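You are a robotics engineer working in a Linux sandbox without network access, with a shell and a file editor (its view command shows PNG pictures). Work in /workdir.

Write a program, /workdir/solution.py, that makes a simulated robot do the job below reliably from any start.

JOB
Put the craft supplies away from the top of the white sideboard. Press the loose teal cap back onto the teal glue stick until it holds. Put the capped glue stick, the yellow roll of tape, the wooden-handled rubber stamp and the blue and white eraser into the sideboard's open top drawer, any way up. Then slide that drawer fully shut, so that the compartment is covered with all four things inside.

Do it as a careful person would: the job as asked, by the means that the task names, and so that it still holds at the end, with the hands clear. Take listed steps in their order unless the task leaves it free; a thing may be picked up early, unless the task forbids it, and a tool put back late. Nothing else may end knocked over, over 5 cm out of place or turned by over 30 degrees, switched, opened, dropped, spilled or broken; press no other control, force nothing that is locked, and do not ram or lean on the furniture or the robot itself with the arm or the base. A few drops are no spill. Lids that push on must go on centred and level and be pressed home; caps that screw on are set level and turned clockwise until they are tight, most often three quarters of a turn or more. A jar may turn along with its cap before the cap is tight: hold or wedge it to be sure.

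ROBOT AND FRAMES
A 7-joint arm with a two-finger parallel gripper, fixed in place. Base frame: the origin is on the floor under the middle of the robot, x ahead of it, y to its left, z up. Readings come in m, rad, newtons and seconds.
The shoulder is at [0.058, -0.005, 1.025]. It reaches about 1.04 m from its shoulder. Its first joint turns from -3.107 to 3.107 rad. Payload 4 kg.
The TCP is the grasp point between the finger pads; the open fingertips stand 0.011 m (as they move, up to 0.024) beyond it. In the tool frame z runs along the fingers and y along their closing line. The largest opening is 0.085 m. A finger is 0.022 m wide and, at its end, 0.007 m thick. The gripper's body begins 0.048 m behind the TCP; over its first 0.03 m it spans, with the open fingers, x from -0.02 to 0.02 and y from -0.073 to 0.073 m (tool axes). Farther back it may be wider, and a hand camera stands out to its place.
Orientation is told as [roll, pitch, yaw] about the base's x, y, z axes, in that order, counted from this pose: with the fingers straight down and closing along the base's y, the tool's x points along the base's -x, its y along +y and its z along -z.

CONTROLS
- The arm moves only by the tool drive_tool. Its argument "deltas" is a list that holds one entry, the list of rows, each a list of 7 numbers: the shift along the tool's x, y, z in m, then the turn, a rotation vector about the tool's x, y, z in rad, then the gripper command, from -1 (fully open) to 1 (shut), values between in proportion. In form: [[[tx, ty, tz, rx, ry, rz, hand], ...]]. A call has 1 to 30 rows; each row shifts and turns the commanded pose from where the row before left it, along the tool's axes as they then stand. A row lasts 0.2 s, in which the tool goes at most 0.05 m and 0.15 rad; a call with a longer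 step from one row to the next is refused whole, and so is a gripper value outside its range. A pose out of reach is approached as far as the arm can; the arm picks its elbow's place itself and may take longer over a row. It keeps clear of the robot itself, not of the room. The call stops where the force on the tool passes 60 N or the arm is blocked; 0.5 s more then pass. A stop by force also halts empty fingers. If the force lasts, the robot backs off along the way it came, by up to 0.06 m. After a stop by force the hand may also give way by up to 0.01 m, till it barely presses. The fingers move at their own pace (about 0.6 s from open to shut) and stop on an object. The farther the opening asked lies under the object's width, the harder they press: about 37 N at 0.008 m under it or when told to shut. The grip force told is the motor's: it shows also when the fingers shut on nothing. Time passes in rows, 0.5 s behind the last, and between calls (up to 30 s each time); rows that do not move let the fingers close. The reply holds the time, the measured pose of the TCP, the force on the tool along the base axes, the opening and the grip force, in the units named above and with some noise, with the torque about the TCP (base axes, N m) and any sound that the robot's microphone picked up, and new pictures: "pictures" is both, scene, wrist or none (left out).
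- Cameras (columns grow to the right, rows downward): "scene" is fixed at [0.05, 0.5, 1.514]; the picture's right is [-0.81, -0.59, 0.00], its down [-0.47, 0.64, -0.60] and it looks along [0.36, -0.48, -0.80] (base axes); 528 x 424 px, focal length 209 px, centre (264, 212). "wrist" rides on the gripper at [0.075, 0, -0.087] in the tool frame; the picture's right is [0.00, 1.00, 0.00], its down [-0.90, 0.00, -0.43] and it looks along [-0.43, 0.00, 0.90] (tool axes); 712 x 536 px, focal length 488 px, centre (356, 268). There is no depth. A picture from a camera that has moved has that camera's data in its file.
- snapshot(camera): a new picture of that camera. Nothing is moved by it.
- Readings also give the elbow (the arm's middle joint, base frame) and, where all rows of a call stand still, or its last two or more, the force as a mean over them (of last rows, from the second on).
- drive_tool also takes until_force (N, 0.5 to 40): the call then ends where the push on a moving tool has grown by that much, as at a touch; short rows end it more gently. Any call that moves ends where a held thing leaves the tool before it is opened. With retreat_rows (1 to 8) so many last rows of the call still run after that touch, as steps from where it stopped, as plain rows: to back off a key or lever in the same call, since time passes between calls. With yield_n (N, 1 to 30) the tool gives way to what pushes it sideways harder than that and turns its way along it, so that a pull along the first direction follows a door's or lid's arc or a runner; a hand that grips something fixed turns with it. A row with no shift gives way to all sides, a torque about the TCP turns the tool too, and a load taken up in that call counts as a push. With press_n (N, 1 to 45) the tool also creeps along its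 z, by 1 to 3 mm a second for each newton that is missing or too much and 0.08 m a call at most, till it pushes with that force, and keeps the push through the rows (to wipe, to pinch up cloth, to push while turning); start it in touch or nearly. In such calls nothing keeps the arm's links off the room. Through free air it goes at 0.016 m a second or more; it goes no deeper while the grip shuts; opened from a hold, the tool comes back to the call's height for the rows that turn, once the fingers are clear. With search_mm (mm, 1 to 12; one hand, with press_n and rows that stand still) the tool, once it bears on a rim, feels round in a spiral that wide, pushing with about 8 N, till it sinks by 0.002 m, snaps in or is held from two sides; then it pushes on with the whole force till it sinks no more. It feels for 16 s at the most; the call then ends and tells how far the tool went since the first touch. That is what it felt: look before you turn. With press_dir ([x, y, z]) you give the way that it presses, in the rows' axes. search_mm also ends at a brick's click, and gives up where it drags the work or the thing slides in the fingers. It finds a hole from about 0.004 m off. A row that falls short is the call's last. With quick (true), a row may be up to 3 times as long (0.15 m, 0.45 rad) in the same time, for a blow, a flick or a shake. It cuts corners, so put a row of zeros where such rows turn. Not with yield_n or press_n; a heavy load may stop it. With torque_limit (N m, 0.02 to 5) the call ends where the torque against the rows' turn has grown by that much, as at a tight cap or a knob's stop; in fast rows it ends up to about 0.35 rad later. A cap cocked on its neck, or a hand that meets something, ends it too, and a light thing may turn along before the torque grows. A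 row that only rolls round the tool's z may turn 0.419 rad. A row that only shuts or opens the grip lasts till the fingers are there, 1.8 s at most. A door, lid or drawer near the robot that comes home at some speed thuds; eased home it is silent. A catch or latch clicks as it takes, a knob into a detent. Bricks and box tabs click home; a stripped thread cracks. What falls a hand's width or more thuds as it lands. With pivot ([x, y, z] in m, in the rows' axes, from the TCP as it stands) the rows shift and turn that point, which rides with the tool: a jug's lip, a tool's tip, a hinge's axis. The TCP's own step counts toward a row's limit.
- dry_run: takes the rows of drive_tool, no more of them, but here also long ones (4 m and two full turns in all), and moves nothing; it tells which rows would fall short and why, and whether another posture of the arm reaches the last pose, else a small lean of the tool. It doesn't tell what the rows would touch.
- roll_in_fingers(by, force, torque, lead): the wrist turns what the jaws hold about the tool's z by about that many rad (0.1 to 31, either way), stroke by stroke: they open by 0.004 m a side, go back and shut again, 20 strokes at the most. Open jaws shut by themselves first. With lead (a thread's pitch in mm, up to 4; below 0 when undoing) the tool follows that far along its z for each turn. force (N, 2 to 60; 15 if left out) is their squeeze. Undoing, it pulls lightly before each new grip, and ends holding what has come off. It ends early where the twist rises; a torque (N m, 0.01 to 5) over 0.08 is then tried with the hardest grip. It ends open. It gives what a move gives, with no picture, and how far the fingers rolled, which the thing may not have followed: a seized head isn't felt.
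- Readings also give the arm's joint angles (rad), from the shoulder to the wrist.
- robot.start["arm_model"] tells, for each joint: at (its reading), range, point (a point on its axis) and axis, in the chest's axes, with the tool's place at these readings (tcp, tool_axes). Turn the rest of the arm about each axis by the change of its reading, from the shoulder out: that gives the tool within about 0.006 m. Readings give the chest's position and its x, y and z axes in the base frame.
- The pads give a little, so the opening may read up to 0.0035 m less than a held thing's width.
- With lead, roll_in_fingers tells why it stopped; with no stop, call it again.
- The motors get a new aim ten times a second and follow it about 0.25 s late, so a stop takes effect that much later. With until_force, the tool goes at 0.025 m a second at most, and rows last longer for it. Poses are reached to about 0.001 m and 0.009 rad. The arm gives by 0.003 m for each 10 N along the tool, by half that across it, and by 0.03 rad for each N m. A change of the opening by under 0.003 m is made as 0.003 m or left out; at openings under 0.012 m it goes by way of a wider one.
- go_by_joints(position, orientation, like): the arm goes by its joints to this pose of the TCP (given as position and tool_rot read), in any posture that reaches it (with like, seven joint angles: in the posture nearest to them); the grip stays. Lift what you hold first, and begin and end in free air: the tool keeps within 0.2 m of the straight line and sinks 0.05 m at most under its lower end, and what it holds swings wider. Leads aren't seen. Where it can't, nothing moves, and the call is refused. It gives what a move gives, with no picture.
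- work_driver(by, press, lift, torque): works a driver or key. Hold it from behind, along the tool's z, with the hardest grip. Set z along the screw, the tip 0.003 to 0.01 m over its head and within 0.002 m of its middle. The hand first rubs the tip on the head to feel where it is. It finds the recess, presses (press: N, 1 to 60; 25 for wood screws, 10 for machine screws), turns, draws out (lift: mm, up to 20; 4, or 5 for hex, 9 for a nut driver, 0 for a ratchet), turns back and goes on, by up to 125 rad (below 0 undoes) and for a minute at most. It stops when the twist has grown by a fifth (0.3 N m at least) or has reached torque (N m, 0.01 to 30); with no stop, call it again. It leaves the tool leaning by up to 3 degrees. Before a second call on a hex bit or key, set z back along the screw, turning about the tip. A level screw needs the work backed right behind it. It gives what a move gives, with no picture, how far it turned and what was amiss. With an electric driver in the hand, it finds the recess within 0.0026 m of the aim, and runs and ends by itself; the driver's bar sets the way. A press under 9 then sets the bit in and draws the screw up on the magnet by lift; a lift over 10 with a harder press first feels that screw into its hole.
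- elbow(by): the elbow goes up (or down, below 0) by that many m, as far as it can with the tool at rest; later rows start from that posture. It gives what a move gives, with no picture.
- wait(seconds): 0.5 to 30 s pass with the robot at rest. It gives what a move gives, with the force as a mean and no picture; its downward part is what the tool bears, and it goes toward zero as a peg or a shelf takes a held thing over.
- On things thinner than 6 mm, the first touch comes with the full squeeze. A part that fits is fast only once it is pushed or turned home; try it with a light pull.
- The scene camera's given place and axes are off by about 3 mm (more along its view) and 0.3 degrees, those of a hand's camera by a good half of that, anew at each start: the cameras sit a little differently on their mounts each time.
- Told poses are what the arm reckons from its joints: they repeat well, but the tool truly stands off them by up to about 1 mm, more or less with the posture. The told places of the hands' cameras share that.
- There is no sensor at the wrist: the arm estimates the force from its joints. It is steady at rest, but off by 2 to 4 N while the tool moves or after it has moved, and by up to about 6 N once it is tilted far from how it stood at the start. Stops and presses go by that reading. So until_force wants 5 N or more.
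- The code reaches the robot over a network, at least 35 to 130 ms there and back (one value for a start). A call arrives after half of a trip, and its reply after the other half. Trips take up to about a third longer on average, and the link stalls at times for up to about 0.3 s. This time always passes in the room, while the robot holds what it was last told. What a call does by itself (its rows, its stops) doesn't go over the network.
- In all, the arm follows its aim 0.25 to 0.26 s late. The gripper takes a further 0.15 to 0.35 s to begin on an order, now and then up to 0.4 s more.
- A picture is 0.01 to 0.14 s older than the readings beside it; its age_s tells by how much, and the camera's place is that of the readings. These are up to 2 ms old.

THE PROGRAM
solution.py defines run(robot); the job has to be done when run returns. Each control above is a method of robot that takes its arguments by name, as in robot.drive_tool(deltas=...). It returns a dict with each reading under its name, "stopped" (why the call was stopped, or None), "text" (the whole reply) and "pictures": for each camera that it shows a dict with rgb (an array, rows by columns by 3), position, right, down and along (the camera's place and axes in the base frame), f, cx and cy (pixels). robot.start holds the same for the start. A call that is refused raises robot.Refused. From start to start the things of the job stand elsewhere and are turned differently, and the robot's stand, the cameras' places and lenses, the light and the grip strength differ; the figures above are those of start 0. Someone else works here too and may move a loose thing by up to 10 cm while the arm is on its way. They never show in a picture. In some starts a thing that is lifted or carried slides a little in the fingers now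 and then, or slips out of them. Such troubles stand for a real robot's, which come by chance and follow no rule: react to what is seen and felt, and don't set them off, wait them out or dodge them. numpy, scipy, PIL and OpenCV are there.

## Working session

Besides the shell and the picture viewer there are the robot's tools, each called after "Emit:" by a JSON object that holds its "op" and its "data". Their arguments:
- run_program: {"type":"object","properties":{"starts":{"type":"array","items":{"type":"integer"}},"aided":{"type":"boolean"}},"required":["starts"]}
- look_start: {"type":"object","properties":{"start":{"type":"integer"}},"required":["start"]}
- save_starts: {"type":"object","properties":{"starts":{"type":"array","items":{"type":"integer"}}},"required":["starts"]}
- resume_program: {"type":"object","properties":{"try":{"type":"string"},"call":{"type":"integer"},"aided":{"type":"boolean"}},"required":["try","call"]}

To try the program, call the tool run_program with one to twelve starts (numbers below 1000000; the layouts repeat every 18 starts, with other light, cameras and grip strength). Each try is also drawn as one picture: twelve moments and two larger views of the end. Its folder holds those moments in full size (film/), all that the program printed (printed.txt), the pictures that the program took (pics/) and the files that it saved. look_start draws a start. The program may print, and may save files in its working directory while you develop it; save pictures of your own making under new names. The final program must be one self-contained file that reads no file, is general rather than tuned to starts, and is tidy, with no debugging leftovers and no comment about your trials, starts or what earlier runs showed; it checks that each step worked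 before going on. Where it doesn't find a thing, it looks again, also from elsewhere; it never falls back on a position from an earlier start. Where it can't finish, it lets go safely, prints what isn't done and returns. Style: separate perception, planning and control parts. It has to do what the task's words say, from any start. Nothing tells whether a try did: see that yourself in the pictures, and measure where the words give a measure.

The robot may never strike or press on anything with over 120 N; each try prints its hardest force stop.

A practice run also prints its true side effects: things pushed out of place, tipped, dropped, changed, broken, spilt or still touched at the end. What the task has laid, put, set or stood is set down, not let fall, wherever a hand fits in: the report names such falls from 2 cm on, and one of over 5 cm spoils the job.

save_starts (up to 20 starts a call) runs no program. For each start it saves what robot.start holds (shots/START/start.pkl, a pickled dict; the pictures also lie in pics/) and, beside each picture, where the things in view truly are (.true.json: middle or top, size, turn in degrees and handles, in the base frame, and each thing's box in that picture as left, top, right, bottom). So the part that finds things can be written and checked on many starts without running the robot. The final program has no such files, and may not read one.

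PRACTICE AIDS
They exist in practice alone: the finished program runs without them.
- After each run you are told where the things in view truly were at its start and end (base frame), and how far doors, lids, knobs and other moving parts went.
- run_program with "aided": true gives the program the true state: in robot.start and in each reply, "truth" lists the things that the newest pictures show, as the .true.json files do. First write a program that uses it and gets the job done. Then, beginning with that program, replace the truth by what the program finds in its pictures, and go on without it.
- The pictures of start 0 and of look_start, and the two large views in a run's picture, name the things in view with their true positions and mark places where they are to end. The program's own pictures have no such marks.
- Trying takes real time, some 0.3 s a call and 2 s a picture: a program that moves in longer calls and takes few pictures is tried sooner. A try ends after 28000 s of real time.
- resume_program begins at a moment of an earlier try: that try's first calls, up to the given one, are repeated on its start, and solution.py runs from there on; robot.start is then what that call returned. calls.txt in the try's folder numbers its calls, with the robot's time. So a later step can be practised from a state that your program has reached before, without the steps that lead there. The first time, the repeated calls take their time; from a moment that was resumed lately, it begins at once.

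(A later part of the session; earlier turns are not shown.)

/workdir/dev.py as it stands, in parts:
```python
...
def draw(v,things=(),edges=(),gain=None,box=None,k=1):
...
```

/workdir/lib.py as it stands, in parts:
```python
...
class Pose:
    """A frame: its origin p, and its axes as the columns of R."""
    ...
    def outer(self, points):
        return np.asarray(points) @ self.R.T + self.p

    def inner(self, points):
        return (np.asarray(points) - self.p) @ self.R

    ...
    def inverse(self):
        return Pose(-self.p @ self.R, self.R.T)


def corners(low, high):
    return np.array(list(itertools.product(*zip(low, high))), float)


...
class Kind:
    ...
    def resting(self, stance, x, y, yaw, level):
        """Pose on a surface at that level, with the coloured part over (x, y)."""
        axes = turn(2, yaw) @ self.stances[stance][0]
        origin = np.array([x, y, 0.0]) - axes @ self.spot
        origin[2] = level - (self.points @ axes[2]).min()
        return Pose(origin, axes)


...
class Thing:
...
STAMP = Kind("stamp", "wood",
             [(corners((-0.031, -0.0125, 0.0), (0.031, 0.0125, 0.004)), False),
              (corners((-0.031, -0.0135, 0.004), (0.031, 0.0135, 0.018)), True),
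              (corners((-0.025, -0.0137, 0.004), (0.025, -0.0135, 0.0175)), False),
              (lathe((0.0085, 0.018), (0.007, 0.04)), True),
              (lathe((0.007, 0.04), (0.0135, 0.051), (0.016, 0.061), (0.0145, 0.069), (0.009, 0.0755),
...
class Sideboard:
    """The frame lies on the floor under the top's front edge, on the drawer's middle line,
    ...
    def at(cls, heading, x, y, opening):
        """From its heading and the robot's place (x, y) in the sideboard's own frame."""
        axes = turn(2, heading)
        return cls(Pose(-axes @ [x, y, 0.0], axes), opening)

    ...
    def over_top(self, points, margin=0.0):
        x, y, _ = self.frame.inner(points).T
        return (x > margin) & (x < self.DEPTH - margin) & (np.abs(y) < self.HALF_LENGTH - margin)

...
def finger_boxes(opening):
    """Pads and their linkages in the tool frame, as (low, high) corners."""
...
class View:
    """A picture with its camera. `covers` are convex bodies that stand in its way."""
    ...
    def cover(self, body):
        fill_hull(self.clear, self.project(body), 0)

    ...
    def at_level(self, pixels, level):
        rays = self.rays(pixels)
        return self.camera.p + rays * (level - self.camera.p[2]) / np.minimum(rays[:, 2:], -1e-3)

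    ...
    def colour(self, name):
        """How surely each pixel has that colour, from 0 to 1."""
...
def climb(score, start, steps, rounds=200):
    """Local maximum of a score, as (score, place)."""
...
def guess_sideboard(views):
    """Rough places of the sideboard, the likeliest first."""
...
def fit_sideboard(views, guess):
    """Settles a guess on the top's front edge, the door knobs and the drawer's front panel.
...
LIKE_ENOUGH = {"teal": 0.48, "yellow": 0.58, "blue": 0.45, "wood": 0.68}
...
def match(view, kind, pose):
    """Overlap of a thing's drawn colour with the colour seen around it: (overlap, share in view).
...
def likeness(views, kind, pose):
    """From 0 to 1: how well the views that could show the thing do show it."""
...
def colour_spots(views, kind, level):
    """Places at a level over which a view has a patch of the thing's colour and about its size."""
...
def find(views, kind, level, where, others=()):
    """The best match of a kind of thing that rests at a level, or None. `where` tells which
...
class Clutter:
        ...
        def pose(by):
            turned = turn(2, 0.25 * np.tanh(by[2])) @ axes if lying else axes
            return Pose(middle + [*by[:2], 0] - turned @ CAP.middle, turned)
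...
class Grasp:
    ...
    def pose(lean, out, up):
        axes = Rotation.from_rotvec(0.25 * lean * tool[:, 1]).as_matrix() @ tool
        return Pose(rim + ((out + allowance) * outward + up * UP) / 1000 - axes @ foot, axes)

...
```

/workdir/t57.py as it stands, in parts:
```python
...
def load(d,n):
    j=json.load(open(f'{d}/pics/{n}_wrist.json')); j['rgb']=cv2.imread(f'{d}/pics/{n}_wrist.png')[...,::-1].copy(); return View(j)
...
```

```bash
cd /workdir && cat src/h_arm.py src/z_dev.py dev.py lastn.py last.py
```

```text
# ======================================================================================
# Control
# ======================================================================================

class Stopped(Trouble):
    """A move did not, or would not, run to its end."""


class FellShort(Stopped):
    """The arm could not get to a pose, though it met nothing."""


class Arm:
    """Drives the tool through poses, and keeps track of the pose that it was last told."""
    FAST, CAREFUL, SLOW = 0.04, 0.022, 0.008    # step of one row
    AFTER_BUMP = 0.012                          # the longest step once the arm has run into something
    GIVE = 0.0013                               # how far the aim runs ahead of a blocked tool for each newton
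    AT_REST = np.diag([-1.0, 1.0, -1.0])        # the tool axes from which readings count
    SHORT = "the arm fell short of a pose"

    def __init__(self, robot):
        self.robot, self.reading = robot, robot.start
        self.aim, self.asked, self.longest_step = self.pose, WIDE_OPEN, self.FAST
        self.reach = Reach(np.add(robot.start["chest position"], robot.start["arm_model"]["point"][1]))
        self.mount = self.pose.inverse() @ self.view().camera

    @property
    def pose(self):
        turned = Rotation.from_euler("xyz", self.reading["tool_rot"]).as_matrix()
        return Pose(np.array(self.reading["position"], float), turned @ self.AT_REST)

    @property
    def width(self):
        return float(self.reading["grip_width"])

    @property
    def heard(self):
        return str(self.reading.get("heard") or "")

    @property
    def lost_hold(self):
        return "left the tool" in (self.reading["stopped"] or "")

    @property
    def twisted(self):
        """Whether a joint that rolls has wound toward its end."""
        return bool((np.abs(self.reading["joint angles"][2::2]) > [1.7, 1.6, 2.3]).any())

    def near(self, pose, distance, angle):
        miss = self.pose.inverse() @ pose
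        return np.linalg.norm(miss.p) < distance and Rotation.from_matrix(miss.R).magnitude() < angle

    def view(self, held=None, covered=True):
        """The newest wrist picture, with the fingers and what they hold marked as in the way."""
        covers = [corners(*box) for box in finger_boxes(self.width)] if covered else []
        covers += [held.pose.outer(held.kind.points)] if held else []
        return View(self.reading["pictures"]["wrist"], [self.pose.outer(body) for body in covers])

    def scene_view(self):
        """The newest scene picture, with the arm marked as in the way."""
        joints = [self.reach.shoulder - 0.3 * UP, self.reach.shoulder, np.array(self.reading["elbow"]),
                  self.pose.outer([0, 0, -HAND_LENGTH]), self.pose.p]
        girth = corners([-0.055] * 3, [0.055] * 3)
        links = [np.vstack([a + girth, b + girth]) for a, b in zip(joints, joints[1:])]
        return View(self.reading["pictures"]["scene"], links)

    def rows(self, poses):
        hand = float(np.clip(1 - 2 * self.asked / WIDE_OPEN, -1, 1))
        steps = [before.inverse() @ after for before, after in zip([self.aim] + poses, poses)]
        return [[*step.p.tolist(), *Rotation.from_matrix(step.R).as_rotvec().tolist(), hand] for step in steps]

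    def drive(self, poses, rest=0, pictures="none", **limits):
        """Goes through the poses and rests for some rows. Tells why it did not get there, if so."""
        poses = poses + [poses[-1] if poses else self.aim] * rest
        while poses:
            batch, poses = poses[:30], poses[30:]
            try:
                self.reading = self.robot.drive_tool(deltas=[self.rows(batch)],
                                                     pictures="none" if poses else pictures, **limits)
            except self.robot.Refused as refusal:
                raise Stopped(f"a move was refused ({refusal})") from refusal
            if self.reading["stopped"] or not self.near(batch[-1], 0.02, 0.12):
                self.aim = self.pose
                return self.reading["stopped"] or self.SHORT
            self.aim = batch[-1]
        return None

    def go(self, *stops, step=FAST, pictures="none"):
        """Goes through free air by straight lines, and makes sure that it has arrived."""
        for _ in range(3):
            why = self.drive(self.reach.through([self.aim, *stops], min(step, self.longest_step)), 2, pictures)
            if why == self.SHORT:
                raise FellShort(why)
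            if why:
                self.longest_step = self.AFTER_BUMP if "force" in why else self.longest_step
                raise Stopped(why)
            if self.near(stops[-1], 0.003, 0.02):
                return
            self.aim, stops = self.pose, stops[-1:]
        if not self.near(stops[-1], 0.008, 0.06):
            raise FellShort(self.SHORT)

    def swing_to(self, goal):
        """Goes to a pose high in free air, ending with the elbow up and the wrist in mid range."""
        angles = Rotation.from_matrix(goal.R @ self.AT_REST).as_euler("xyz")
        try:
            self.reading = self.robot.go_by_joints(position=goal.p.tolist(), orientation=angles.tolist(),
                                                   like=[self.reach.bearing(goal.p), 0.2, 0.0, 1.6, 0.0, 0.9, 0.0])
        except self.robot.Refused:
            return False
        self.aim = self.pose
        return self.near(goal, 0.02, 0.12)

    def raise_elbow(self):
        """Brings the elbow back on top if it has swung aside."""
        wrist = self.reach.wrist(self.pose)
        aside = np.cross(UP, wrist) @ (self.reading["elbow"] - self.reach.shoulder) / np.hypot(*wrist[:2])
        if abs(aside) > 0.09:
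            with contextlib.suppress(self.robot.Refused):
                self.reading = self.robot.elbow(by=0.25)

    def look(self, held=None):
        why = self.drive([], 1, "wrist")
        if why:
            raise Stopped(why)
        return self.view(held=held)

    def can_do(self, stops):
        """Whether the arm could go through these poses."""
        way = self.reach.through([self.aim, *stops], 0.05)
        way = way[::-max(1, int(np.ceil(len(way) / 28)))][::-1]
        try:
            return not self.robot.dry_run(deltas=[self.rows(way)]).get("would fall short")
        except self.robot.Refused:
            return False

    def set_fingers(self, opening):
        self.asked = opening
        self.drive([], 5)

    def shift(self, by):
        """Moves slowly by a shift, close to other things."""
        return self.drive(self.reach.between(self.aim, self.aim.shifted(by), self.SLOW))

    def feel(self, by, force):
        """Moves slowly by a shift until something resists. Tells whether something did."""
        return bool(self.drive(self.reach.between(self.aim, self.aim.shifted(by), 0.005), until_force=force))

    def thread(self, legs, point):
        """Leads a point of the tool frame along (poses, gain) legs. After each leg that share of the miss
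        is taken off the following ones. Tells whether nothing held the point up."""
        bias = np.zeros(3)
        for poses, gain in legs:
            if self.drive([pose.shifted(-bias) for pose in poses], 2):
                return False
            miss = self.pose.outer(point) - poses[-1].outer(point)
            if gain < 1 and miss[2] > 0.0018:
                return False
            bias += gain * miss
        return True


# ---- development logging ----
import pickle as _pickle, sys as _sys, time as _time, traceback as _tb
np.set_printoptions(suppress=True,linewidth=200,precision=4)
_NAMES=('glue stick cap','glue stick','washi tape roll','rubber stamp','eraser'); _LOG=[]; _F=open('trace.txt','w'); _STATE={'n':0}
def _say(*a): print(*a,file=_F,flush=True)
def _short(x):
    if isinstance(x,Thing): return f"<{x.kind.name} {np.round(x.middle,4).tolist()} up{x.pose.R[2,2]:.2f} L{x.likeness:.2f}>"
    if isinstance(x,Kind): return x.name
    if isinstance(x,Pose): return f"<{np.round(x.p,4).tolist()} {np.round(attitude_angles(x.R),2).tolist()}>"
    if isinstance(x,Sideboard): return f"<board {np.round(x.numbers,3).tolist()}>"
    if isinstance(x,Grasp): return f"<grasp {_short(x.pose)} {x.width} {x.opening:.3f} cr{x.crowding:.1f}>"
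    if isinstance(x,(tuple,list)): return '['+' '.join(_short(y) for y in x[:2])+(' ..' if len(x)>2 else '')+']'
    if isinstance(x,np.ndarray): return str(np.round(x,4).tolist()) if x.size<7 else 'arr'
    if isinstance(x,(float,np.floating)): return f"{x:.4g}"
    if isinstance(x,(str,int,bool,np.bool_)) or x is None: return str(x)
    return '_'
def _traced(f,name,args=True):
    def g(*a,**k):
        if args: _say(f">{name}",' '.join(_short(x) for x in a))
        try: r=f(*a,**k)
        except Exception as e: _say(f"!{name} {type(e).__name__} {e}"); raise
        if r is not None or not args: _say(f"={name}",_short(r))
        return r
    return g
for _n in ('find','fit_sideboard','fit_rims','plan_grasps','plan_set_downs','fit_held_cap','neck_rim','plan_stick_views','settle_depth','neighbour_in_way','stick_by_rims'):
    if _n in globals(): globals()[_n]=_traced(globals()[_n],_n,False)
for _n,_f in list(vars(Job).items()):
    if callable(_f) and not _n.startswith('_') and _n not in ('in_drawer','undone','viewpoint','route','check_hold','look_from','persist','travel','move','in_hand','find_near','back_out','unwind'): setattr(Job,_n,_traced(_f,_n))
_match=match
def match(view,kind,pose):
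    r=_match(view,kind,pose)
    if _sys._getframe(1).f_code.co_name=='take': _say('=match',_short(r))
    return r
_drive=Arm.thread
def _thread(self,legs,point):
    r=_drive(self,legs,point); _say('note thread',r,np.round((self.pose.outer(point)-legs[-1][0][-1].outer(point))*1e3,1)); return r
Arm.thread=_thread
Arm.can_do=_traced(Arm.can_do,'can_do',False)
class _Robot:
    def __init__(s,r): s._r=r; s.start=r.start; s.Refused=r.Refused; _LOG.append(('start',r.start))
    def __getattr__(s,n):
        def f(**k):
            r=getattr(s._r,n)(**k); _STATE['n']+=1
            if n=='dry_run':
                if r.get('would fall short'): _say('  dry',r['text'][:200].replace('\n',' '))
            elif 'position' in r:
                _say(f"  #{_STATE['n']} {n if n!='drive_tool' else len(k['deltas'][0])} t{r['time']} p{r['position']} w{r['grip_width']} F{r.get('mean force',r['wrist_force'])} q{np.round(r['joint angles'],1).tolist()}",*[f"{a}={b}" for a,b in k.items() if a not in('deltas','pictures')],('STOP:'+r['stopped'].split(':',1)[-1][:70]) if r['stopped'] else '',('HEARD:'+str(r['heard'])) if r.get('heard') else '',f"g{r['grasp_force']}",f"PIC{len(_LOG)}" if r.get('pictures') else '')
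                extra=[l for l in r['text'].split('\n') if not l.startswith(('time','position','tool_rot','wrist_force','mean force','torque','grip_w','grasp_f','joint','elbow','chest','heard','picture','scene','wrist'))]
                if extra and not (r['stopped'] and extra==[r['stopped']]): _say('  TEXT',' | '.join(extra)[:260])
            for t in r.get('truth',[]):
                if t['name'] in _NAMES and r.get('pictures'):
                    old=_STATE.get(t['name']); _STATE[t['name']]=t
                    if old and np.linalg.norm(np.subtract(old['centre'],t['centre']))>.003 and np.linalg.norm(np.subtract(t['centre'],r['position']))>.05: _say('  TRUTH',t['name'],old['centre'],'->',t['centre'],'tilt',t['tilt'])
            if r.get('pictures'): _LOG.append((_STATE['n'],r))
            return r
        return f
_run=run
def run(robot):
    try: _run(_Robot(robot))
    except Exception: _say(_tb.format_exc()); print(_tb.format_exc()[-400:])
    finally: _pickle.dump(_LOG,open('log.pkl','wb'))
import pickle,sys,glob,time,os
sys.path.insert(0,'/workdir')
from lib import *
import lib
from truthlib import board_truth
from logsheet import tile
np.set_printoptions(suppress=True,linewidth=200,precision=4)
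def pose_of(r): return Pose(np.array(r['position']),Rotation.from_euler('xyz',r['tool_rot']).as_matrix()@np.diag([-1.,1,-1]))
def view_of(r,cam='wrist'):
    t=pose_of(r); return View(r['pictures'][cam],[t.outer(corners(*b)) for b in finger_boxes(r['grip_width'])])
def true_board(s):
    x,y,a=board_truth(s); return Sideboard(Pose(np.array([x,y,0]),turn(2,a)),0.28)
NAMES={'glue stick cap':CAP,'glue stick':OPEN_STICK,'washi tape roll':TAPE,'rubber stamp':STAMP,'eraser':ERASER}
def true_things(L):
    T={}
    for _,r in L:
        for t in r.get('truth',[]):
            if t['name'] in NAMES: T[NAMES[t['name']]]=Thing(NAMES[t['name']],Pose(np.array([*t['centre'][:2],t['foot_top_z'][0]]),turn(2,np.radians(t['yaw']))))
    return T
def log(s): return pickle.load(open(sorted(glob.glob(f'/workdir/runs/00[89]_start{s}/log.pkl'))[-1],'rb'))
def draw(v,things=(),edges=(),gain=None,box=None,k=1):
    im=v.rgb*(gain or 225/np.percentile(v.rgb,98)); x0,y0,x1,y1=box or (0,0,*v.size)
    im=np.clip(im,0,255).astype(np.uint8); im=np.pad(im,((400,400),(400,400),(0,0)))[y0+400:y1+400,x0+400:x1+400]
    im=cv2.resize(im,None,fx=k,fy=k,interpolation=cv2.INTER_CUBIC)
    f=lambda P:np.round(np.clip((v.project(P)-[x0,y0]+.5)*k-.5,-9000,9000)*16).astype(np.int32)
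    for t in things:
        for P,c in t.kind.parts: cv2.polylines(im,[cv2.convexHull(f(t.pose.outer(P)))],True,(255,0,0) if c else (255,0,255),1,cv2.LINE_AA,4)
    for P in edges:
        for q in f(P): cv2.circle(im,tuple(map(int,q)),12,(255,0,0),-1,cv2.LINE_AA,4)
    return im
import glob,cv2,json,sys,numpy as np
ims=[]; n=int(sys.argv[2])
for f in sorted(glob.glob(f'runs/{sys.argv[1]}/pics/*_wrist.png'))[-n:]:
    im=cv2.imread(f).astype(np.float32); im=np.clip(im*235/np.percentile(im,97),0,255).astype(np.uint8)
    im=cv2.resize(im,None,fx=.5,fy=.5,interpolation=cv2.INTER_AREA); j=json.load(open(f[:-3]+'json'))
    cv2.putText(im,f[-13:-10]+' '+str(np.round(j['position'],2)),(4,18),0,.5,(0,0,255),1); ims.append(im)
cv2.imwrite('v/a.png',np.vstack([np.hstack(ims[i:i+4]) for i in range(0,n,4)]))
import sys,glob,cv2,numpy as np
ims=[]
for d in sorted(glob.glob(f'runs/{sys.argv[1]}_start*')):
    im=cv2.imread(sorted(glob.glob(d+'/pics/*_wrist.png'))[int(sys.argv[2]) if len(sys.argv)>2 else -2]).astype(np.float32)
    im=np.clip(im*235/np.percentile(im,97),0,255).astype(np.uint8)[20:440,96:616]
    im=cv2.resize(im,None,fx=.75,fy=.75,interpolation=cv2.INTER_AREA); cv2.putText(im,d.split('start')[1],(4,18),0,.6,(0,0,255),2); ims.append(im)
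ims+=[ims[0]*0]*(-len(ims)%4)
cv2.imwrite('v/a.png',np.vstack([np.hstack(ims[i:i+4]) for i in range(0,len(ims),4)]))
```

View /workdir/runs/052_start195/film.png

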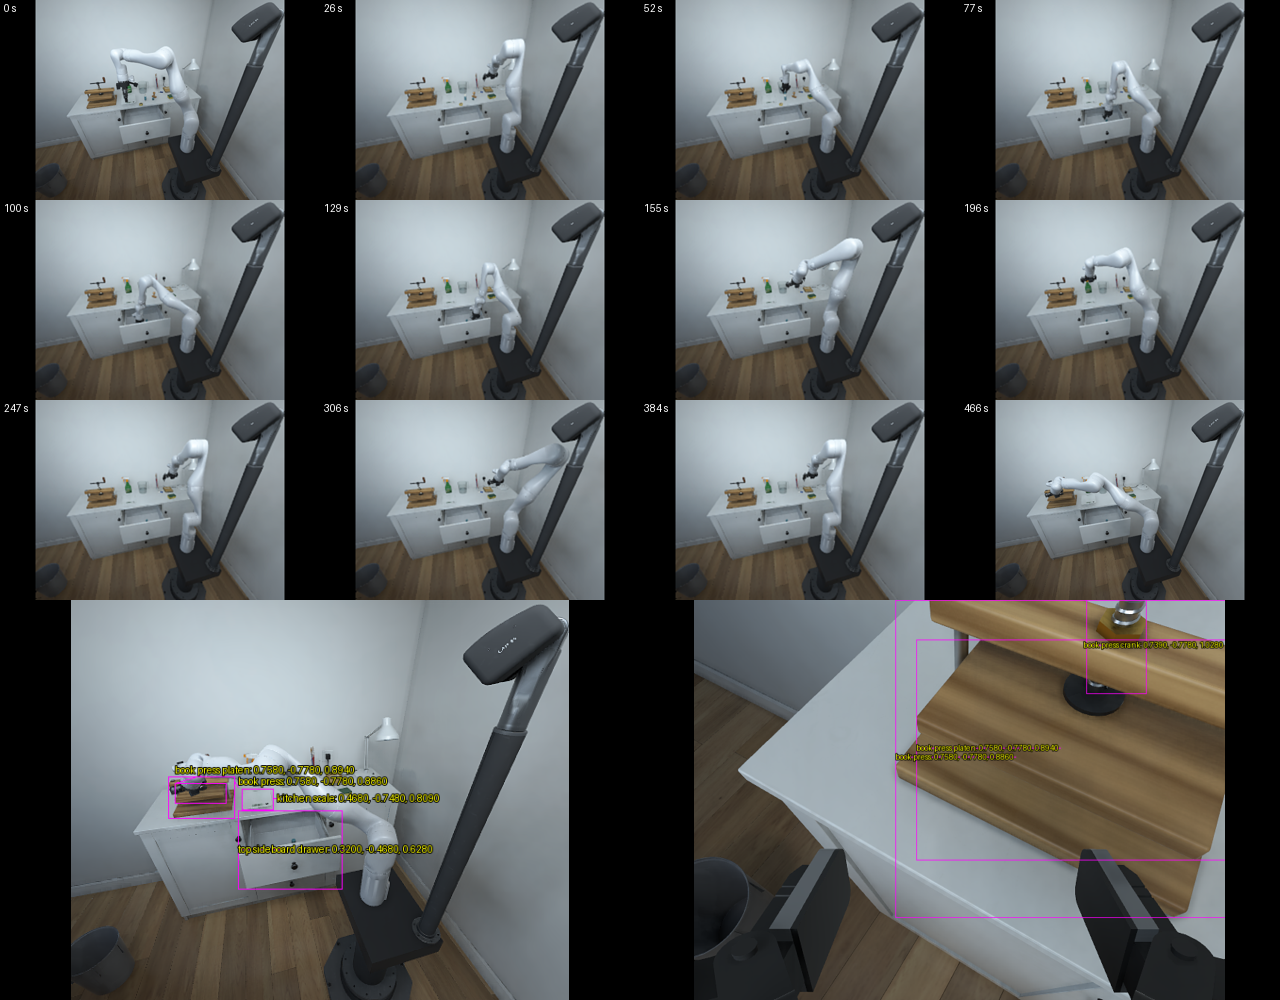

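```bash
cd /workdir && sed -n 60,110p runs/052_start195/calls.txt | cut -c1-200; python - <<'E'
import glob,cv2,json,sys,numpy as np
ims=[]
for f in sorted(glob.glob('runs/052_start195/pics/*_wrist.png'))[12:24]:
    im=cv2.imread(f).astype(np.float32); im=np.clip(im*235/np.percentile(im,97),0,255).astype(np.uint8)
    im=cv2.resize(im,None,fx=.5,fy=.5,interpolation=cv2.INTER_AREA); j=json.load(open(f[:-3]+'json'))
    cv2.putText(im,f[-13:-10]+' '+str(np.round(j['position'],2)),(4,18),0,.5,(0,0,255),1); ims.append(im)
cv2.imwrite('v/a.png',np.vstack([np.hstack(ims[i:i+4]) for i in range(0,12,4)]))
E
```

```text
60 132.8 s drive_tool
61 135.0 s drive_tool
62 135.1 s dry_run
63 135.1 s dry_run
64 138.3 s drive_tool
65 140.5 s drive_tool
66 141.1 s dry_run
67 144.3 s drive_tool
68 146.9 s drive_tool
69 149.5 s drive_tool
70 152.2 s drive_tool
71 154.8 s drive_tool
72 157.4 s drive_tool
73 158.8 s dry_run
74 160.6 s elbow
75 164.0 s drive_tool
76 166.6 s drive_tool
77 169.2 s drive_tool
78 170.1 s dry_run
79 171.9 s elbow
80 172.3 s dry_run
81 175.5 s drive_tool
82 177.9 s drive_tool
83 179.7 s drive_tool
84 181.1 s drive_tool
85 181.1 s dry_run
86 181.2 s dry_run
87 185.0 s drive_tool
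88 187.2 s drive_tool
89 187.7 s dry_run
90 190.8 s drive_tool
91 193.5 s drive_tool
92 196.1 s drive_tool
93 198.8 s drive_tool
94 201.4 s drive_tool
95 204.0 s drive_tool
96 205.3 s dry_run
97 206.9 s elbow
98 211.1 s drive_tool
99 213.7 s drive_tool
100 216.3 s drive_tool
101 217.2 s dry_run
102 220.4 s drive_tool
103 226.5 s go_by_joints
104 227.0 s dry_run
105 231.9 s drive_tool
106 234.1 s drive_tool
107 235.8 s drive_tool
108 237.2 s drive_tool
109 237.3 s dry_run
110 237.3 s dry_run
```

View /workdir/v/a.png

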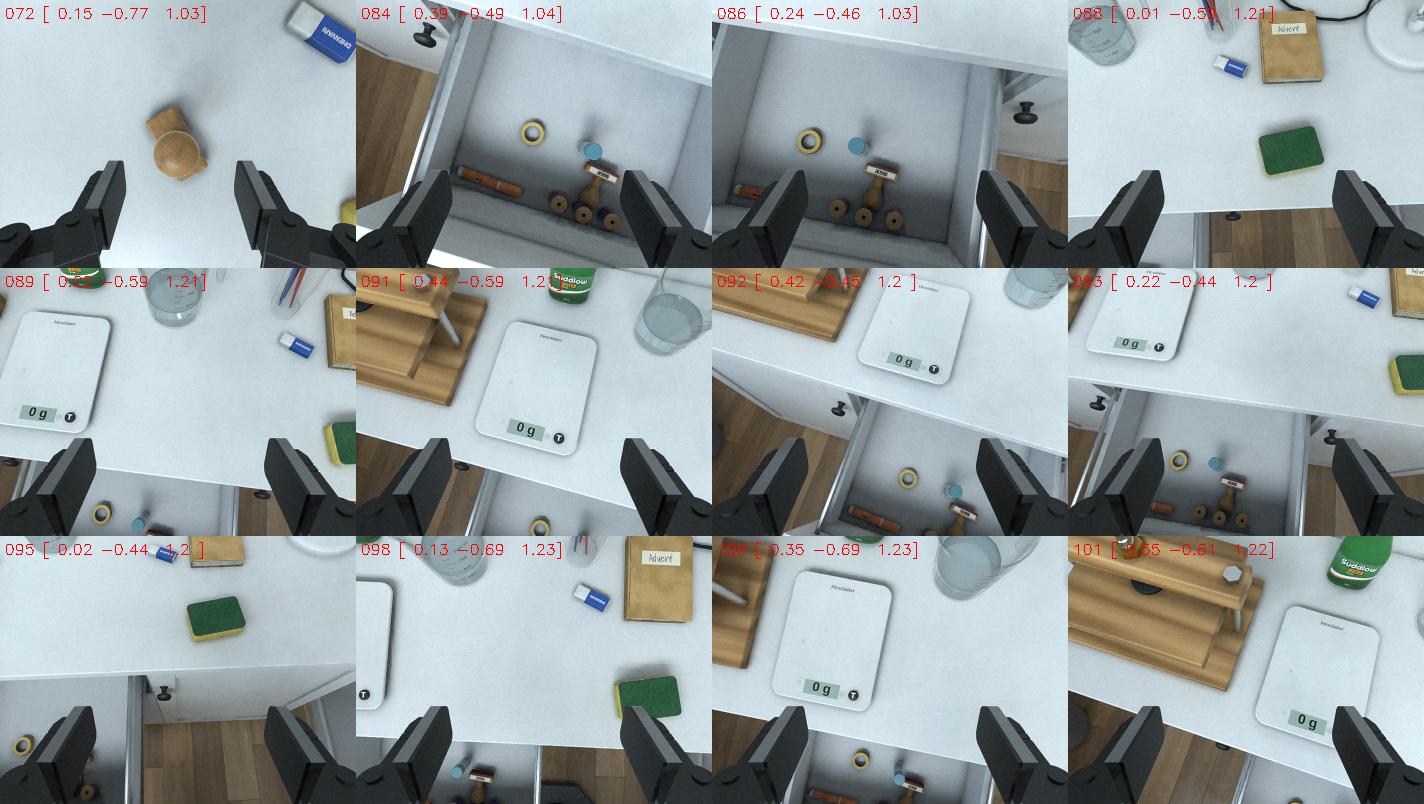

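```bash
cd /workdir && cat build.py; cat lib.py | head -20; cat runs/052_start195/pics/084_wrist.json; cat truthlib.py; ls
```

```text
import sys,glob
src=''.join(open(f).read() for f in sorted(glob.glob('/workdir/src/[a-y]_*.py')))
open('/workdir/lib.py','w').write(src)
if len(sys.argv)>1:
    if sys.argv[1]=='dev': src+=open('/workdir/src/z_dev.py').read()
    for f in sys.argv[2:]: src+=open(f).read()
    open('/workdir/solution.py','w').write(src)
"""Cap the glue stick, put the craft supplies into the open drawer and slide it shut.

The file has five parts: geometry and models, perception, planning, control, and the job.
Lengths are in metres and angles in radians, in the robot's base frame unless noted.
"""
import contextlib
import copy
import itertools
from dataclasses import dataclass

import cv2
import numpy as np
from scipy.ndimage import distance_transform_edt, map_coordinates
from scipy.optimize import minimize
from scipy.spatial.transform import Rotation

# ======================================================================================
# Geometry and models
# ======================================================================================

{"position": [0.3886, -0.486, 1.0369], "right": [-0.956, -0.2936, -0.0011], "down": [-0.2936, 0.956, -0.0025], "along": [0.0019, -0.0021, -1.0], "f": 487.6, "cx": 356.0, "cy": 268.0, "age_s": 0.039}import json, numpy as np
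def board_truth(s):
    T={}
    for c in ('scene','wrist'):
        for th in json.load(open(f'/workdir/shots/{s%18}/pics/000_{c}.true.json'))['things']: T[th['name']]=th
    dr=T['top sideboard drawer']; a=np.arctan2(-dr['axis'][1],-dr['axis'][0])
    o=np.array(dr['handles'][0][:2])+0.29*np.array([np.cos(a),np.sin(a)])
    return o[0],o[1],a
__pycache__
build.py
collect.py
dev.py
dump.py
dump2.py
e1.py
e2.py
e3.py
e4.py
e5.py
ed.py
ev.sh
explib.py
final_v1.py
final_v2.py
final_v3.py
final_v4.py
final_v5.py
last.py
lastn.py
lib.py
lib_old.py
logsheet.py
meas.py
neckpairs.pkl
neckres.pkl
o0.txt
o1.txt
pics
pics.py
runs
s107.pkl
scenes.pkl
sheet.py
short.sh
shots
solution.py
src
src_v1
st.py
start0
t1.py
t10.py
t107.py
t11.py
t12.py
t13.py
t14.py
t140.py
t141.py
t142.py
t143.py
t15.py
t159.py
t16.py
t17.py
t18.py
t19.py
t2.py
t20.py
t21.py
t22.py
t23.py
t24.py
t25.py
t26.py
t27.py
t28.py
t29.py
t3.py
t4.py
t5.py
t55.py
t56.py
t57.py
t6.py
t7.py
t8.py
t9.py
t_coarse.py
tcl.py
tcrowd.py
tr.sh
trace.txt
troom.py
truthlib.py
v
x_aside.py
x_cap.py
x_drop.py
x_flip.py
x_hook.py
x_mast.py
x_mode.py
x_mover.py
x_open.py
x_peck.py
x_slip.py
x_stuck.py
```

```bash
cd /workdir && cat > pv.py <<'E'
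from dev import *
import json
MOUNT=None
def pic(run,n,cam='wrist'):
    f=f'/workdir/runs/{run}/pics/{n:03d}_{cam}'
    j=json.load(open(f+'.json')); j['rgb']=cv2.imread(f+'.png')[...,::-1]; return j
def nums(run): return [int(f[-13:-10]) for f in sorted(glob.glob(f'/workdir/runs/{run}/pics/*_wrist.png'))]
_R=np.array([[0,1,0],[-0.9,0,-0.43],[-0.43,0,0.9]]).T; _R/=np.linalg.norm(_R,axis=0)
MOUNT=Pose(np.array([0.075,0,-0.087]),_R)
def pview(run,n,w=0.085):
    j=pic(run,n); cam=Pose(np.array(j['position']),np.array([j[a] for a in ('right','down','along')]).T); t=cam@MOUNT.inverse()
    return View(j,[t.outer(corners(*b)) for b in finger_boxes(w)])
def pboard(run):
    N=nums(run); vs=[pview(run,n) for n in N[1:5]]
    return max((fit_sideboard(vs,g) for g in guess_sideboard([View(pic(run,0,'scene'))]+vs)[:3]),key=lambda f:f[1])[0]
def cover_top(v,board):
    v.cover(board.frame.outer(corners((0, -0.4, board.TOP), (0.3, 0.4, board.TOP)))); return v
E
cat > t195.py <<'E'
from pv import *
R='052_start195'; b=pboard(R); print(b.numbers); pickle.dump(b.numbers,open('b195.pkl','wb'))
lib.LIKE_ENOUGH['wood']=0.1
vs=[cover_top(pview(R,n),b) for n in (84,86)]
t=find(vs,STAMP,b.FLOOR,b.over_drawer); print(t.likeness,b.frame.inner(t.middle),t.pose.R[2,2],[match(v,STAMP,t.pose) for v in vs])
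ims=[draw(v,[t],box=(300,220,600,520),k=1.5) for v in vs]+[cv2.resize((np.dstack([v.colour('wood')[220:520,300:600]]*3)*255).astype(np.uint8),None,fx=1.5,fy=1.5) for v in vs]
N=nums(R); print(N)
for grp in ([88,89,91,92,93,95],[98,100,101],[98,100,101,105,112,114]):
    w=[pview(R,n) for n in grp]
    t=find(w,STAMP,b.TOP,lambda p:b.over_top(p,-.02))
    if t: print(grp,t.likeness,b.frame.inner(t.middle),t.pose.R[2,2],[np.round(match(v,STAMP,t.pose),2) for v in w])
    if grp==[98,100,101]: ims2=draw(w[-1],[t])
a=np.hstack(ims); a=np.vstack([a,np.pad(ims2,((0,0),(0,a.shape[1]-ims2.shape[1]),(0,0)))])
cv2.imwrite('v/a.png',a[...,::-1])
E
python build.py && python t195.py
```

```text
[-1.5714 -0.5878 -0.3182  0.2797]
0.6132764556183309 [-0.197  -0.0554  0.615 ] 1.0 [(np.float64(0.549809019577969), 0.9996618194115657), (np.float64(0.6767465246613215), 0.9996203492786636)]
[0, 3, 4, 6, 7, 12, 17, 21, 22, 47, 53, 67, 72, 84, 86, 88, 89, 91, 92, 93, 95, 98, 100, 101, 105, 112, 114, 116, 117, 118, 120, 121, 122, 126, 127, 128, 134, 141, 142, 144, 146, 147, 148, 149, 150, 153, 154, 155, 160, 166, 167, 170, 171, 172, 173, 174, 175, 179, 180, 181, 185, 192, 193, 195, 196, 198, 199, 200, 201, 204, 205, 207, 210, 216, 217, 219, 221, 222, 223, 224, 225, 228, 229, 231, 235, 241, 242, 245, 246, 247, 248, 249, 250, 252, 253, 255, 259]
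[88, 89, 91, 92, 93, 95] 0.3977613568326584 [ 0.2478 -0.3557  0.839 ] 1.0 [array([0.34, 1.  ]), array([0.42, 0.81]), array([0., 0.]), array([0., 0.]), array([0.4 , 0.95]), array([0.46, 0.76])]
[98, 100, 101] 0.7534031534777429 [-0.0127  0.4552  0.839 ] 1.0 [array([0., 0.]), array([0., 0.]), array([0.75, 0.8 ])]
[98, 100, 101, 105, 112, 114] 0.4450600835561629 [ 0.3596 -0.348   0.8234] -0.32328956686350335 [array([0.52, 0.74]), array([0., 0.]), array([0., 0.]), array([0., 0.]), array([0., 0.]), array([0., 0.])]
```

View /workdir/v/a.png

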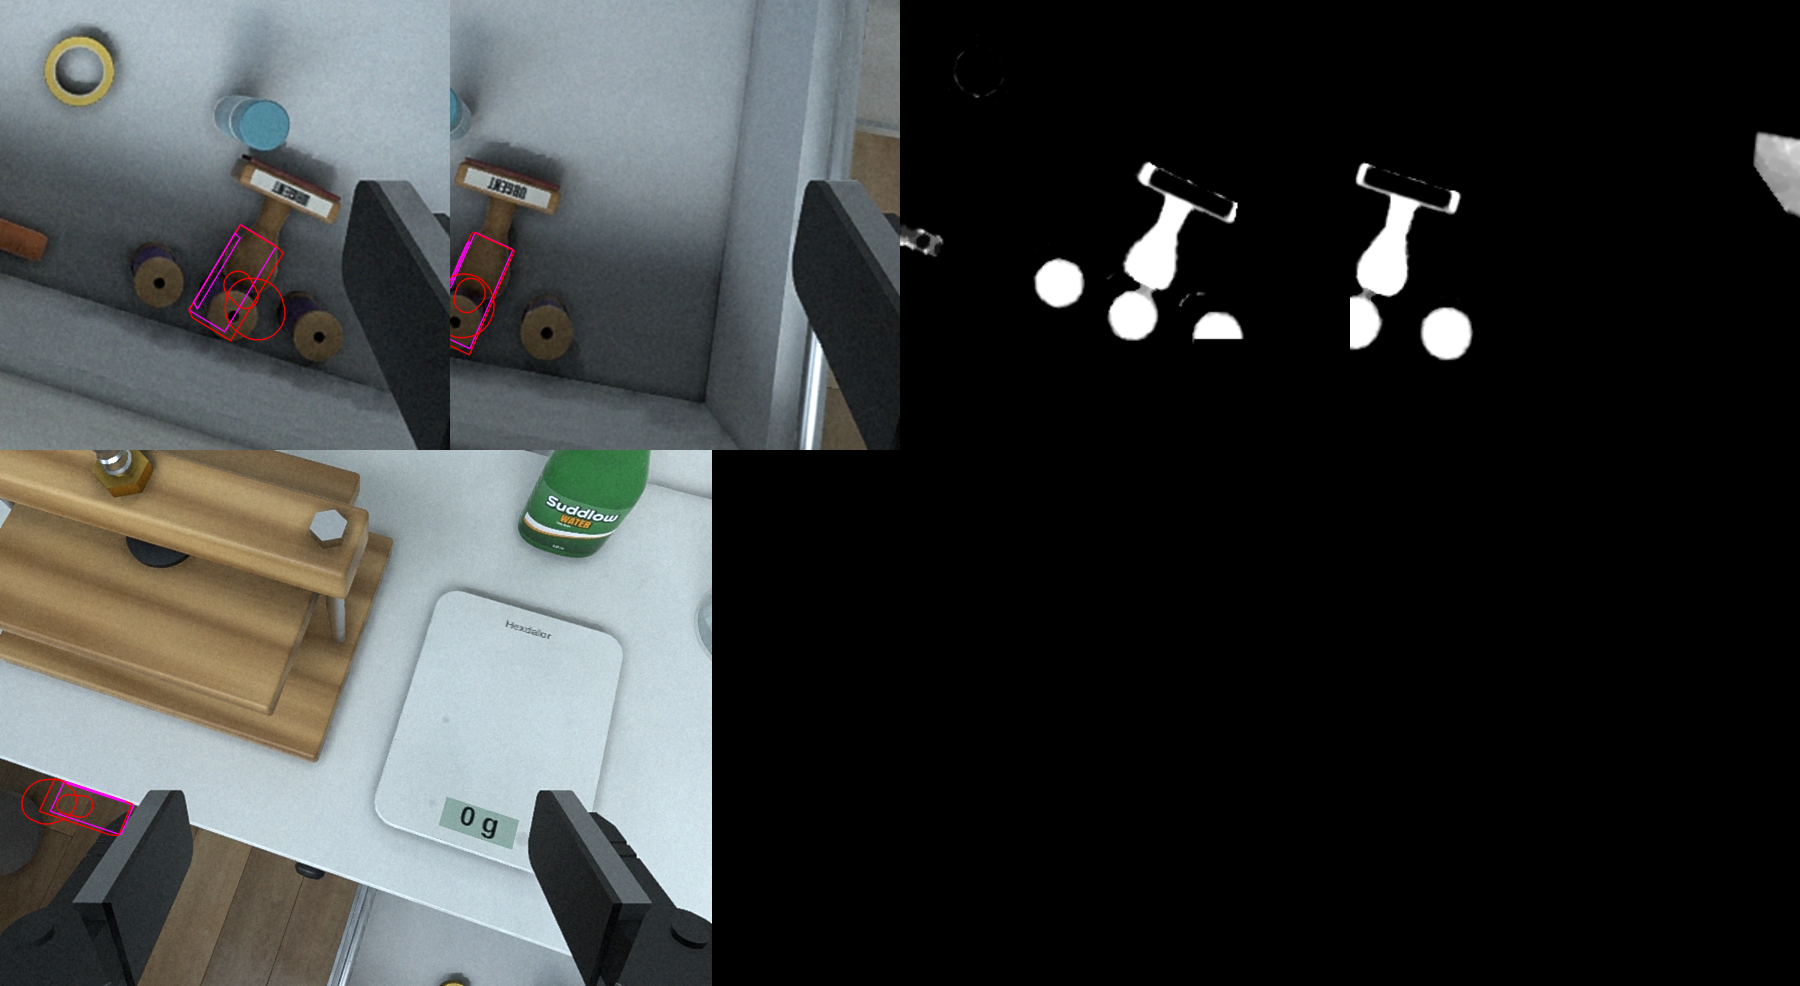

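```bash
cd /workdir && cat > t195b.py <<'E'
from pv import *
R='052_start195'; b=Sideboard.at(*pickle.load(open('b195.pkl','rb')))
vs=[cover_top(pview(R,n),b) for n in (84,86)]
p=vs[0].at_level(np.array([300+1185-900,0])*0+[300+ (1180-900)/1.5,220+225/1.5],b.FLOOR+.015)[0]
ims=[]
for st in (1,2):
    best=max(((likeness(vs,STAMP,STAMP.resting(st,p[0]+dx,p[1]+dy,yaw,b.FLOOR)),p[0]+dx,p[1]+dy,yaw) for dx in np.arange(-.016,.017,.004) for dy in np.arange(-.016,.017,.004) for yaw in np.arange(0,6.28,.2)))
    s,x=climb(lambda x:likeness(vs,STAMP,STAMP.resting(st,*x,b.FLOOR)),best[1:],np.array([.002,.002,.1]))
    t=Thing(STAMP,STAMP.resting(st,*x,b.FLOOR)); print(st,s,x,[match(v,STAMP,t.pose) for v in vs])
    ims+=[draw(v,[t],box=(280,260,560,480),k=2) for v in vs]
for v,px in colour_spots(vs,STAMP,b.FLOOR): print(px,v.at_level(px,b.FLOOR+.015))
cv2.imwrite('v/a.png',np.vstack([np.hstack(ims[:2]),np.hstack(ims[2:])])[...,::-1])
E
python t195b.py
```

```text
1 0.5585545854481624 [ 0.2552 -0.4242  3.0074] [(np.float64(0.5559004202861828), 0.985), (np.float64(0.5611697883287072), 0.9996749024707412)]
2 0.7563507806980476 [ 0.2552 -0.4256  6.1411] [(np.float64(0.745929834093373), 0.9760421657882128), (np.float64(0.7665268799401668), 0.9995267392333176)]
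[  1. 148.] [[ 0.7319 -0.4962  0.591 ]]
[100. 178.] [[ 0.6371 -0.4966  0.591 ]]
[250. 358.] [[ 0.4574 -0.3795  0.591 ]]
[  1. 361.] [[ 0.6744 -0.31    0.591 ]]
[463. 406.] [[ 0.2584 -0.3948  0.591 ]]
[709. 364.] [[-0.0756 -0.4937  0.591 ]]
[319. 409.] [[ 0.2586 -0.3965  0.591 ]]
```

View /workdir/v/a.png

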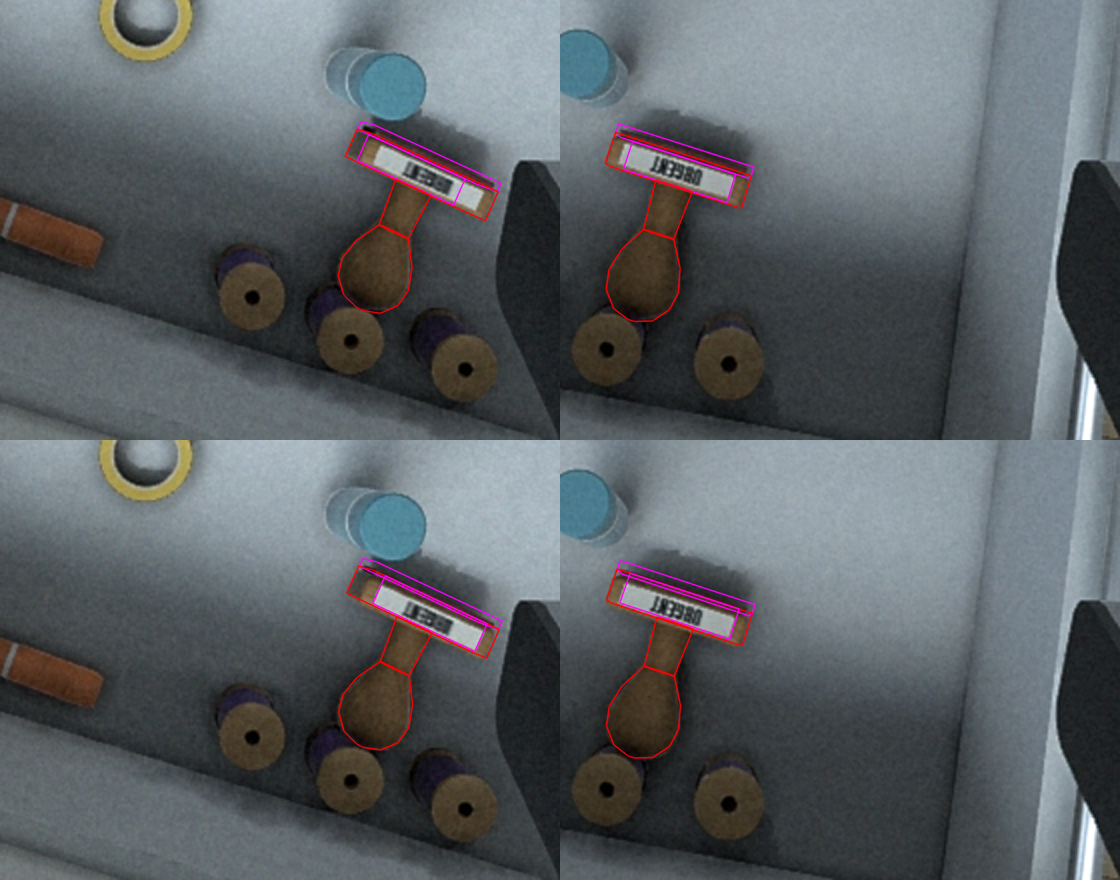

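```bash
cd /workdir && cat x_slip.py; echo -----; cat x_drop.py; python - <<'E'
import glob,cv2,json,sys,numpy as np
ims=[]
F=sorted(glob.glob('runs/052_start199/pics/*_wrist.png')); print([f[-13:-10] for f in F])
for f in F[4:20]:
    im=cv2.imread(f).astype(np.float32); im=np.clip(im*235/np.percentile(im,97),0,255).astype(np.uint8)
    im=cv2.resize(im,None,fx=.5,fy=.5,interpolation=cv2.INTER_AREA); j=json.load(open(f[:-3]+'json'))
    cv2.putText(im,f[-13:-10]+' '+str(np.round(j['position'],2)),(4,18),0,.5,(0,0,255),1); ims.append(im)
cv2.imwrite('v/a.png',np.vstack([np.hstack(ims[i:i+4]) for i in range(0,16,4)]))
E
```

```text
_mf=Job.measure_fit; _DONE=[]
def _drop(self):
    arm=self.arm; arm.asked=0.06; arm.drive([],6); self.held=None
    raise Trouble('dropped on purpose')
def _measure(self,taken,trust):
    if _DONE: return _mf(self,taken,trust)
    _DONE.append(1); arm=self.arm; b=self.board
    rng=np.random.default_rng(int(abs(arm.pose.p[0])*1e5))
    mode=_MODE[int(rng.integers(len(_MODE)))]; _say('note mode',mode)
    if mode=='drawer':
        p=b.frame.outer([rng.uniform(-.12,-.04),rng.uniform(-.15,.15),.84]); self.travel(Pose(p,attitude(self.reach.bearing(p),rng.uniform(.3,.9))))
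    if mode=='top':
        p=b.frame.outer([.15,-.1,.8]); p=min(top_spots(b,arm.pose.p),key=lambda s:s[1]+30*self.surroundings.crowding([Pose(s[0]+.03*UP,FINGERS_DOWN)],hand_points(.08))+9*abs(b.frame.inner(s[0])[0]-.14))[0]+.05*UP
        self.travel(Pose(p,attitude(self.reach.bearing(p),attitude_angles(arm.pose.R)[1]+rng.choice([-.8,.8]))))
    if mode=='perch':
        tool,rim=_mf(self,taken,trust); arm.go(arm.aim.shifted([*rng.normal(0,.0015,2),-.009]))
    _drop(self)
Job.measure_fit=_measure
if 'lay' in _MODE:
    _su=Job.stand_up
    def _stand(self,kind):
        if not _DONE:
            _DONE.append(1); self.refresh=lambda v,k:self.things[k]; globals()['match']=lambda *a:(1,1)
            self.pick(OPEN_STICK,lambda pose: 9*abs(attitude_angles(pose.R)[1]-.95)); del self.refresh; globals()['match']=_match
            self.set_down(top_spots(self.board,self.arm.pose.p),[-1.2]); del self.things[OPEN_STICK]; self.locate(OPEN_STICK)
        return _su(self,kind)
    Job.stand_up=_stand
-----

def _seat(self,tool,foot,rim):
    arm=self.arm; ey=tool[:,1]; ex=np.cross(UP,ey); E=np.array([ex,ey,UP]); foot0=foot.copy()
    rel=lambda: np.round(E@(arm.pose.outer(foot)-rim)*1e3,1)
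    at=lambda z,off: Pose(rim+off+z*1e-3*UP-tool@foot,tool)
    def cap():
        t=[t for t in arm.reading['truth'] if t['name']=='glue stick cap'][0]; return t['centre'][2],t['tilt']
    for e in [(0,0),(1.3,0),(-1.3,0),(0,1.3),(0,-1.3),(.7,.7),(-.7,-.7),(1,-1),(-1,1)]:
        off=(e[0]*ex+e[1]*ey)*1e-3
        self.travel(at(24,off))
        arm.drive([at(18,off),at(14,off),at(11,off)],2)
        bias=arm.pose.outer(foot)-at(11,off).outer(foot); bias[2]=0; off=off-bias
        arm.drive([at(z,off) for z in (10,8,6,4,2,1)],1); a=rel(); out=[]
        for k in range(4):
            arm.set_fingers(self.held_width+0.006,'wrist'); z,tilt=cap(); out.append((z,tilt))
            if z<0.882: break
            arm.set_fingers(0.0)
        else:
            _say('drop',e,a,out,'OUT'); 
            arm.drive([at(z,off) for z in (2,6,10,16,24)],0)
            new=self.measure_stick(tool)
            if new is None: break
            rim=new; continue
        dz=-8.2
        arm.drive([at(z,-bias) for z in (-3,-6,dz)],2); arm.set_fingers(0.0,'wrist'); b=rel()
        pose=arm.pose; view=View(arm.reading['pictures']['wrist'])
        level=rim[2]+dz*1e-3
        fit,sc=fit_rims(view,CAP_RIMS,Pose(np.array([*rim[:2],level]),np.eye(3)),0.004)
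        seen=E@(fit.p-rim)*1e3
        foot=pose.inner(rim+dz*1e-3*UP)
        arm.drive([arm.aim.shifted(z*1e-3*UP) for z in (2,5,9,14,20,26,32)],0)
        self.check_hold()
        new=self.measure_stick(tool)
        _say('drop',e,a,out,'IN regrip',b,'seen',np.round(seen[:2],2),round(sc,2),'moved',None if new is None else np.round(E@(new-rim)*1e3,1))
        if new is None: break
        rim=new
    raise SystemExit
Job.seat_cap=_seat
_run2=run
def run(robot):
    try: _run2(robot)
    except SystemExit: pass
['000', '002', '003', '005', '006', '010', '016', '020', '026', '028', '030', '032', '033', '034', '036', '037', '039', '041', '042', '046', '053', '054', '057', '058', '059', '061', '062', '064', '065', '067', '068', '073', '078', '089', '090', '092', '093', '094', '095', '099', '104', '112', '113', '115', '117', '118', '119', '120', '122', '125', '133', '135', '137', '138', '139', '140', '141', '143', '144', '145', '147', '150', '155', '157', '159', '160', '161', '162', '163', '165', '168', '175', '177', '178', '182', '188', '189', '191', '192', '193', '194', '195', '197', '200']
```

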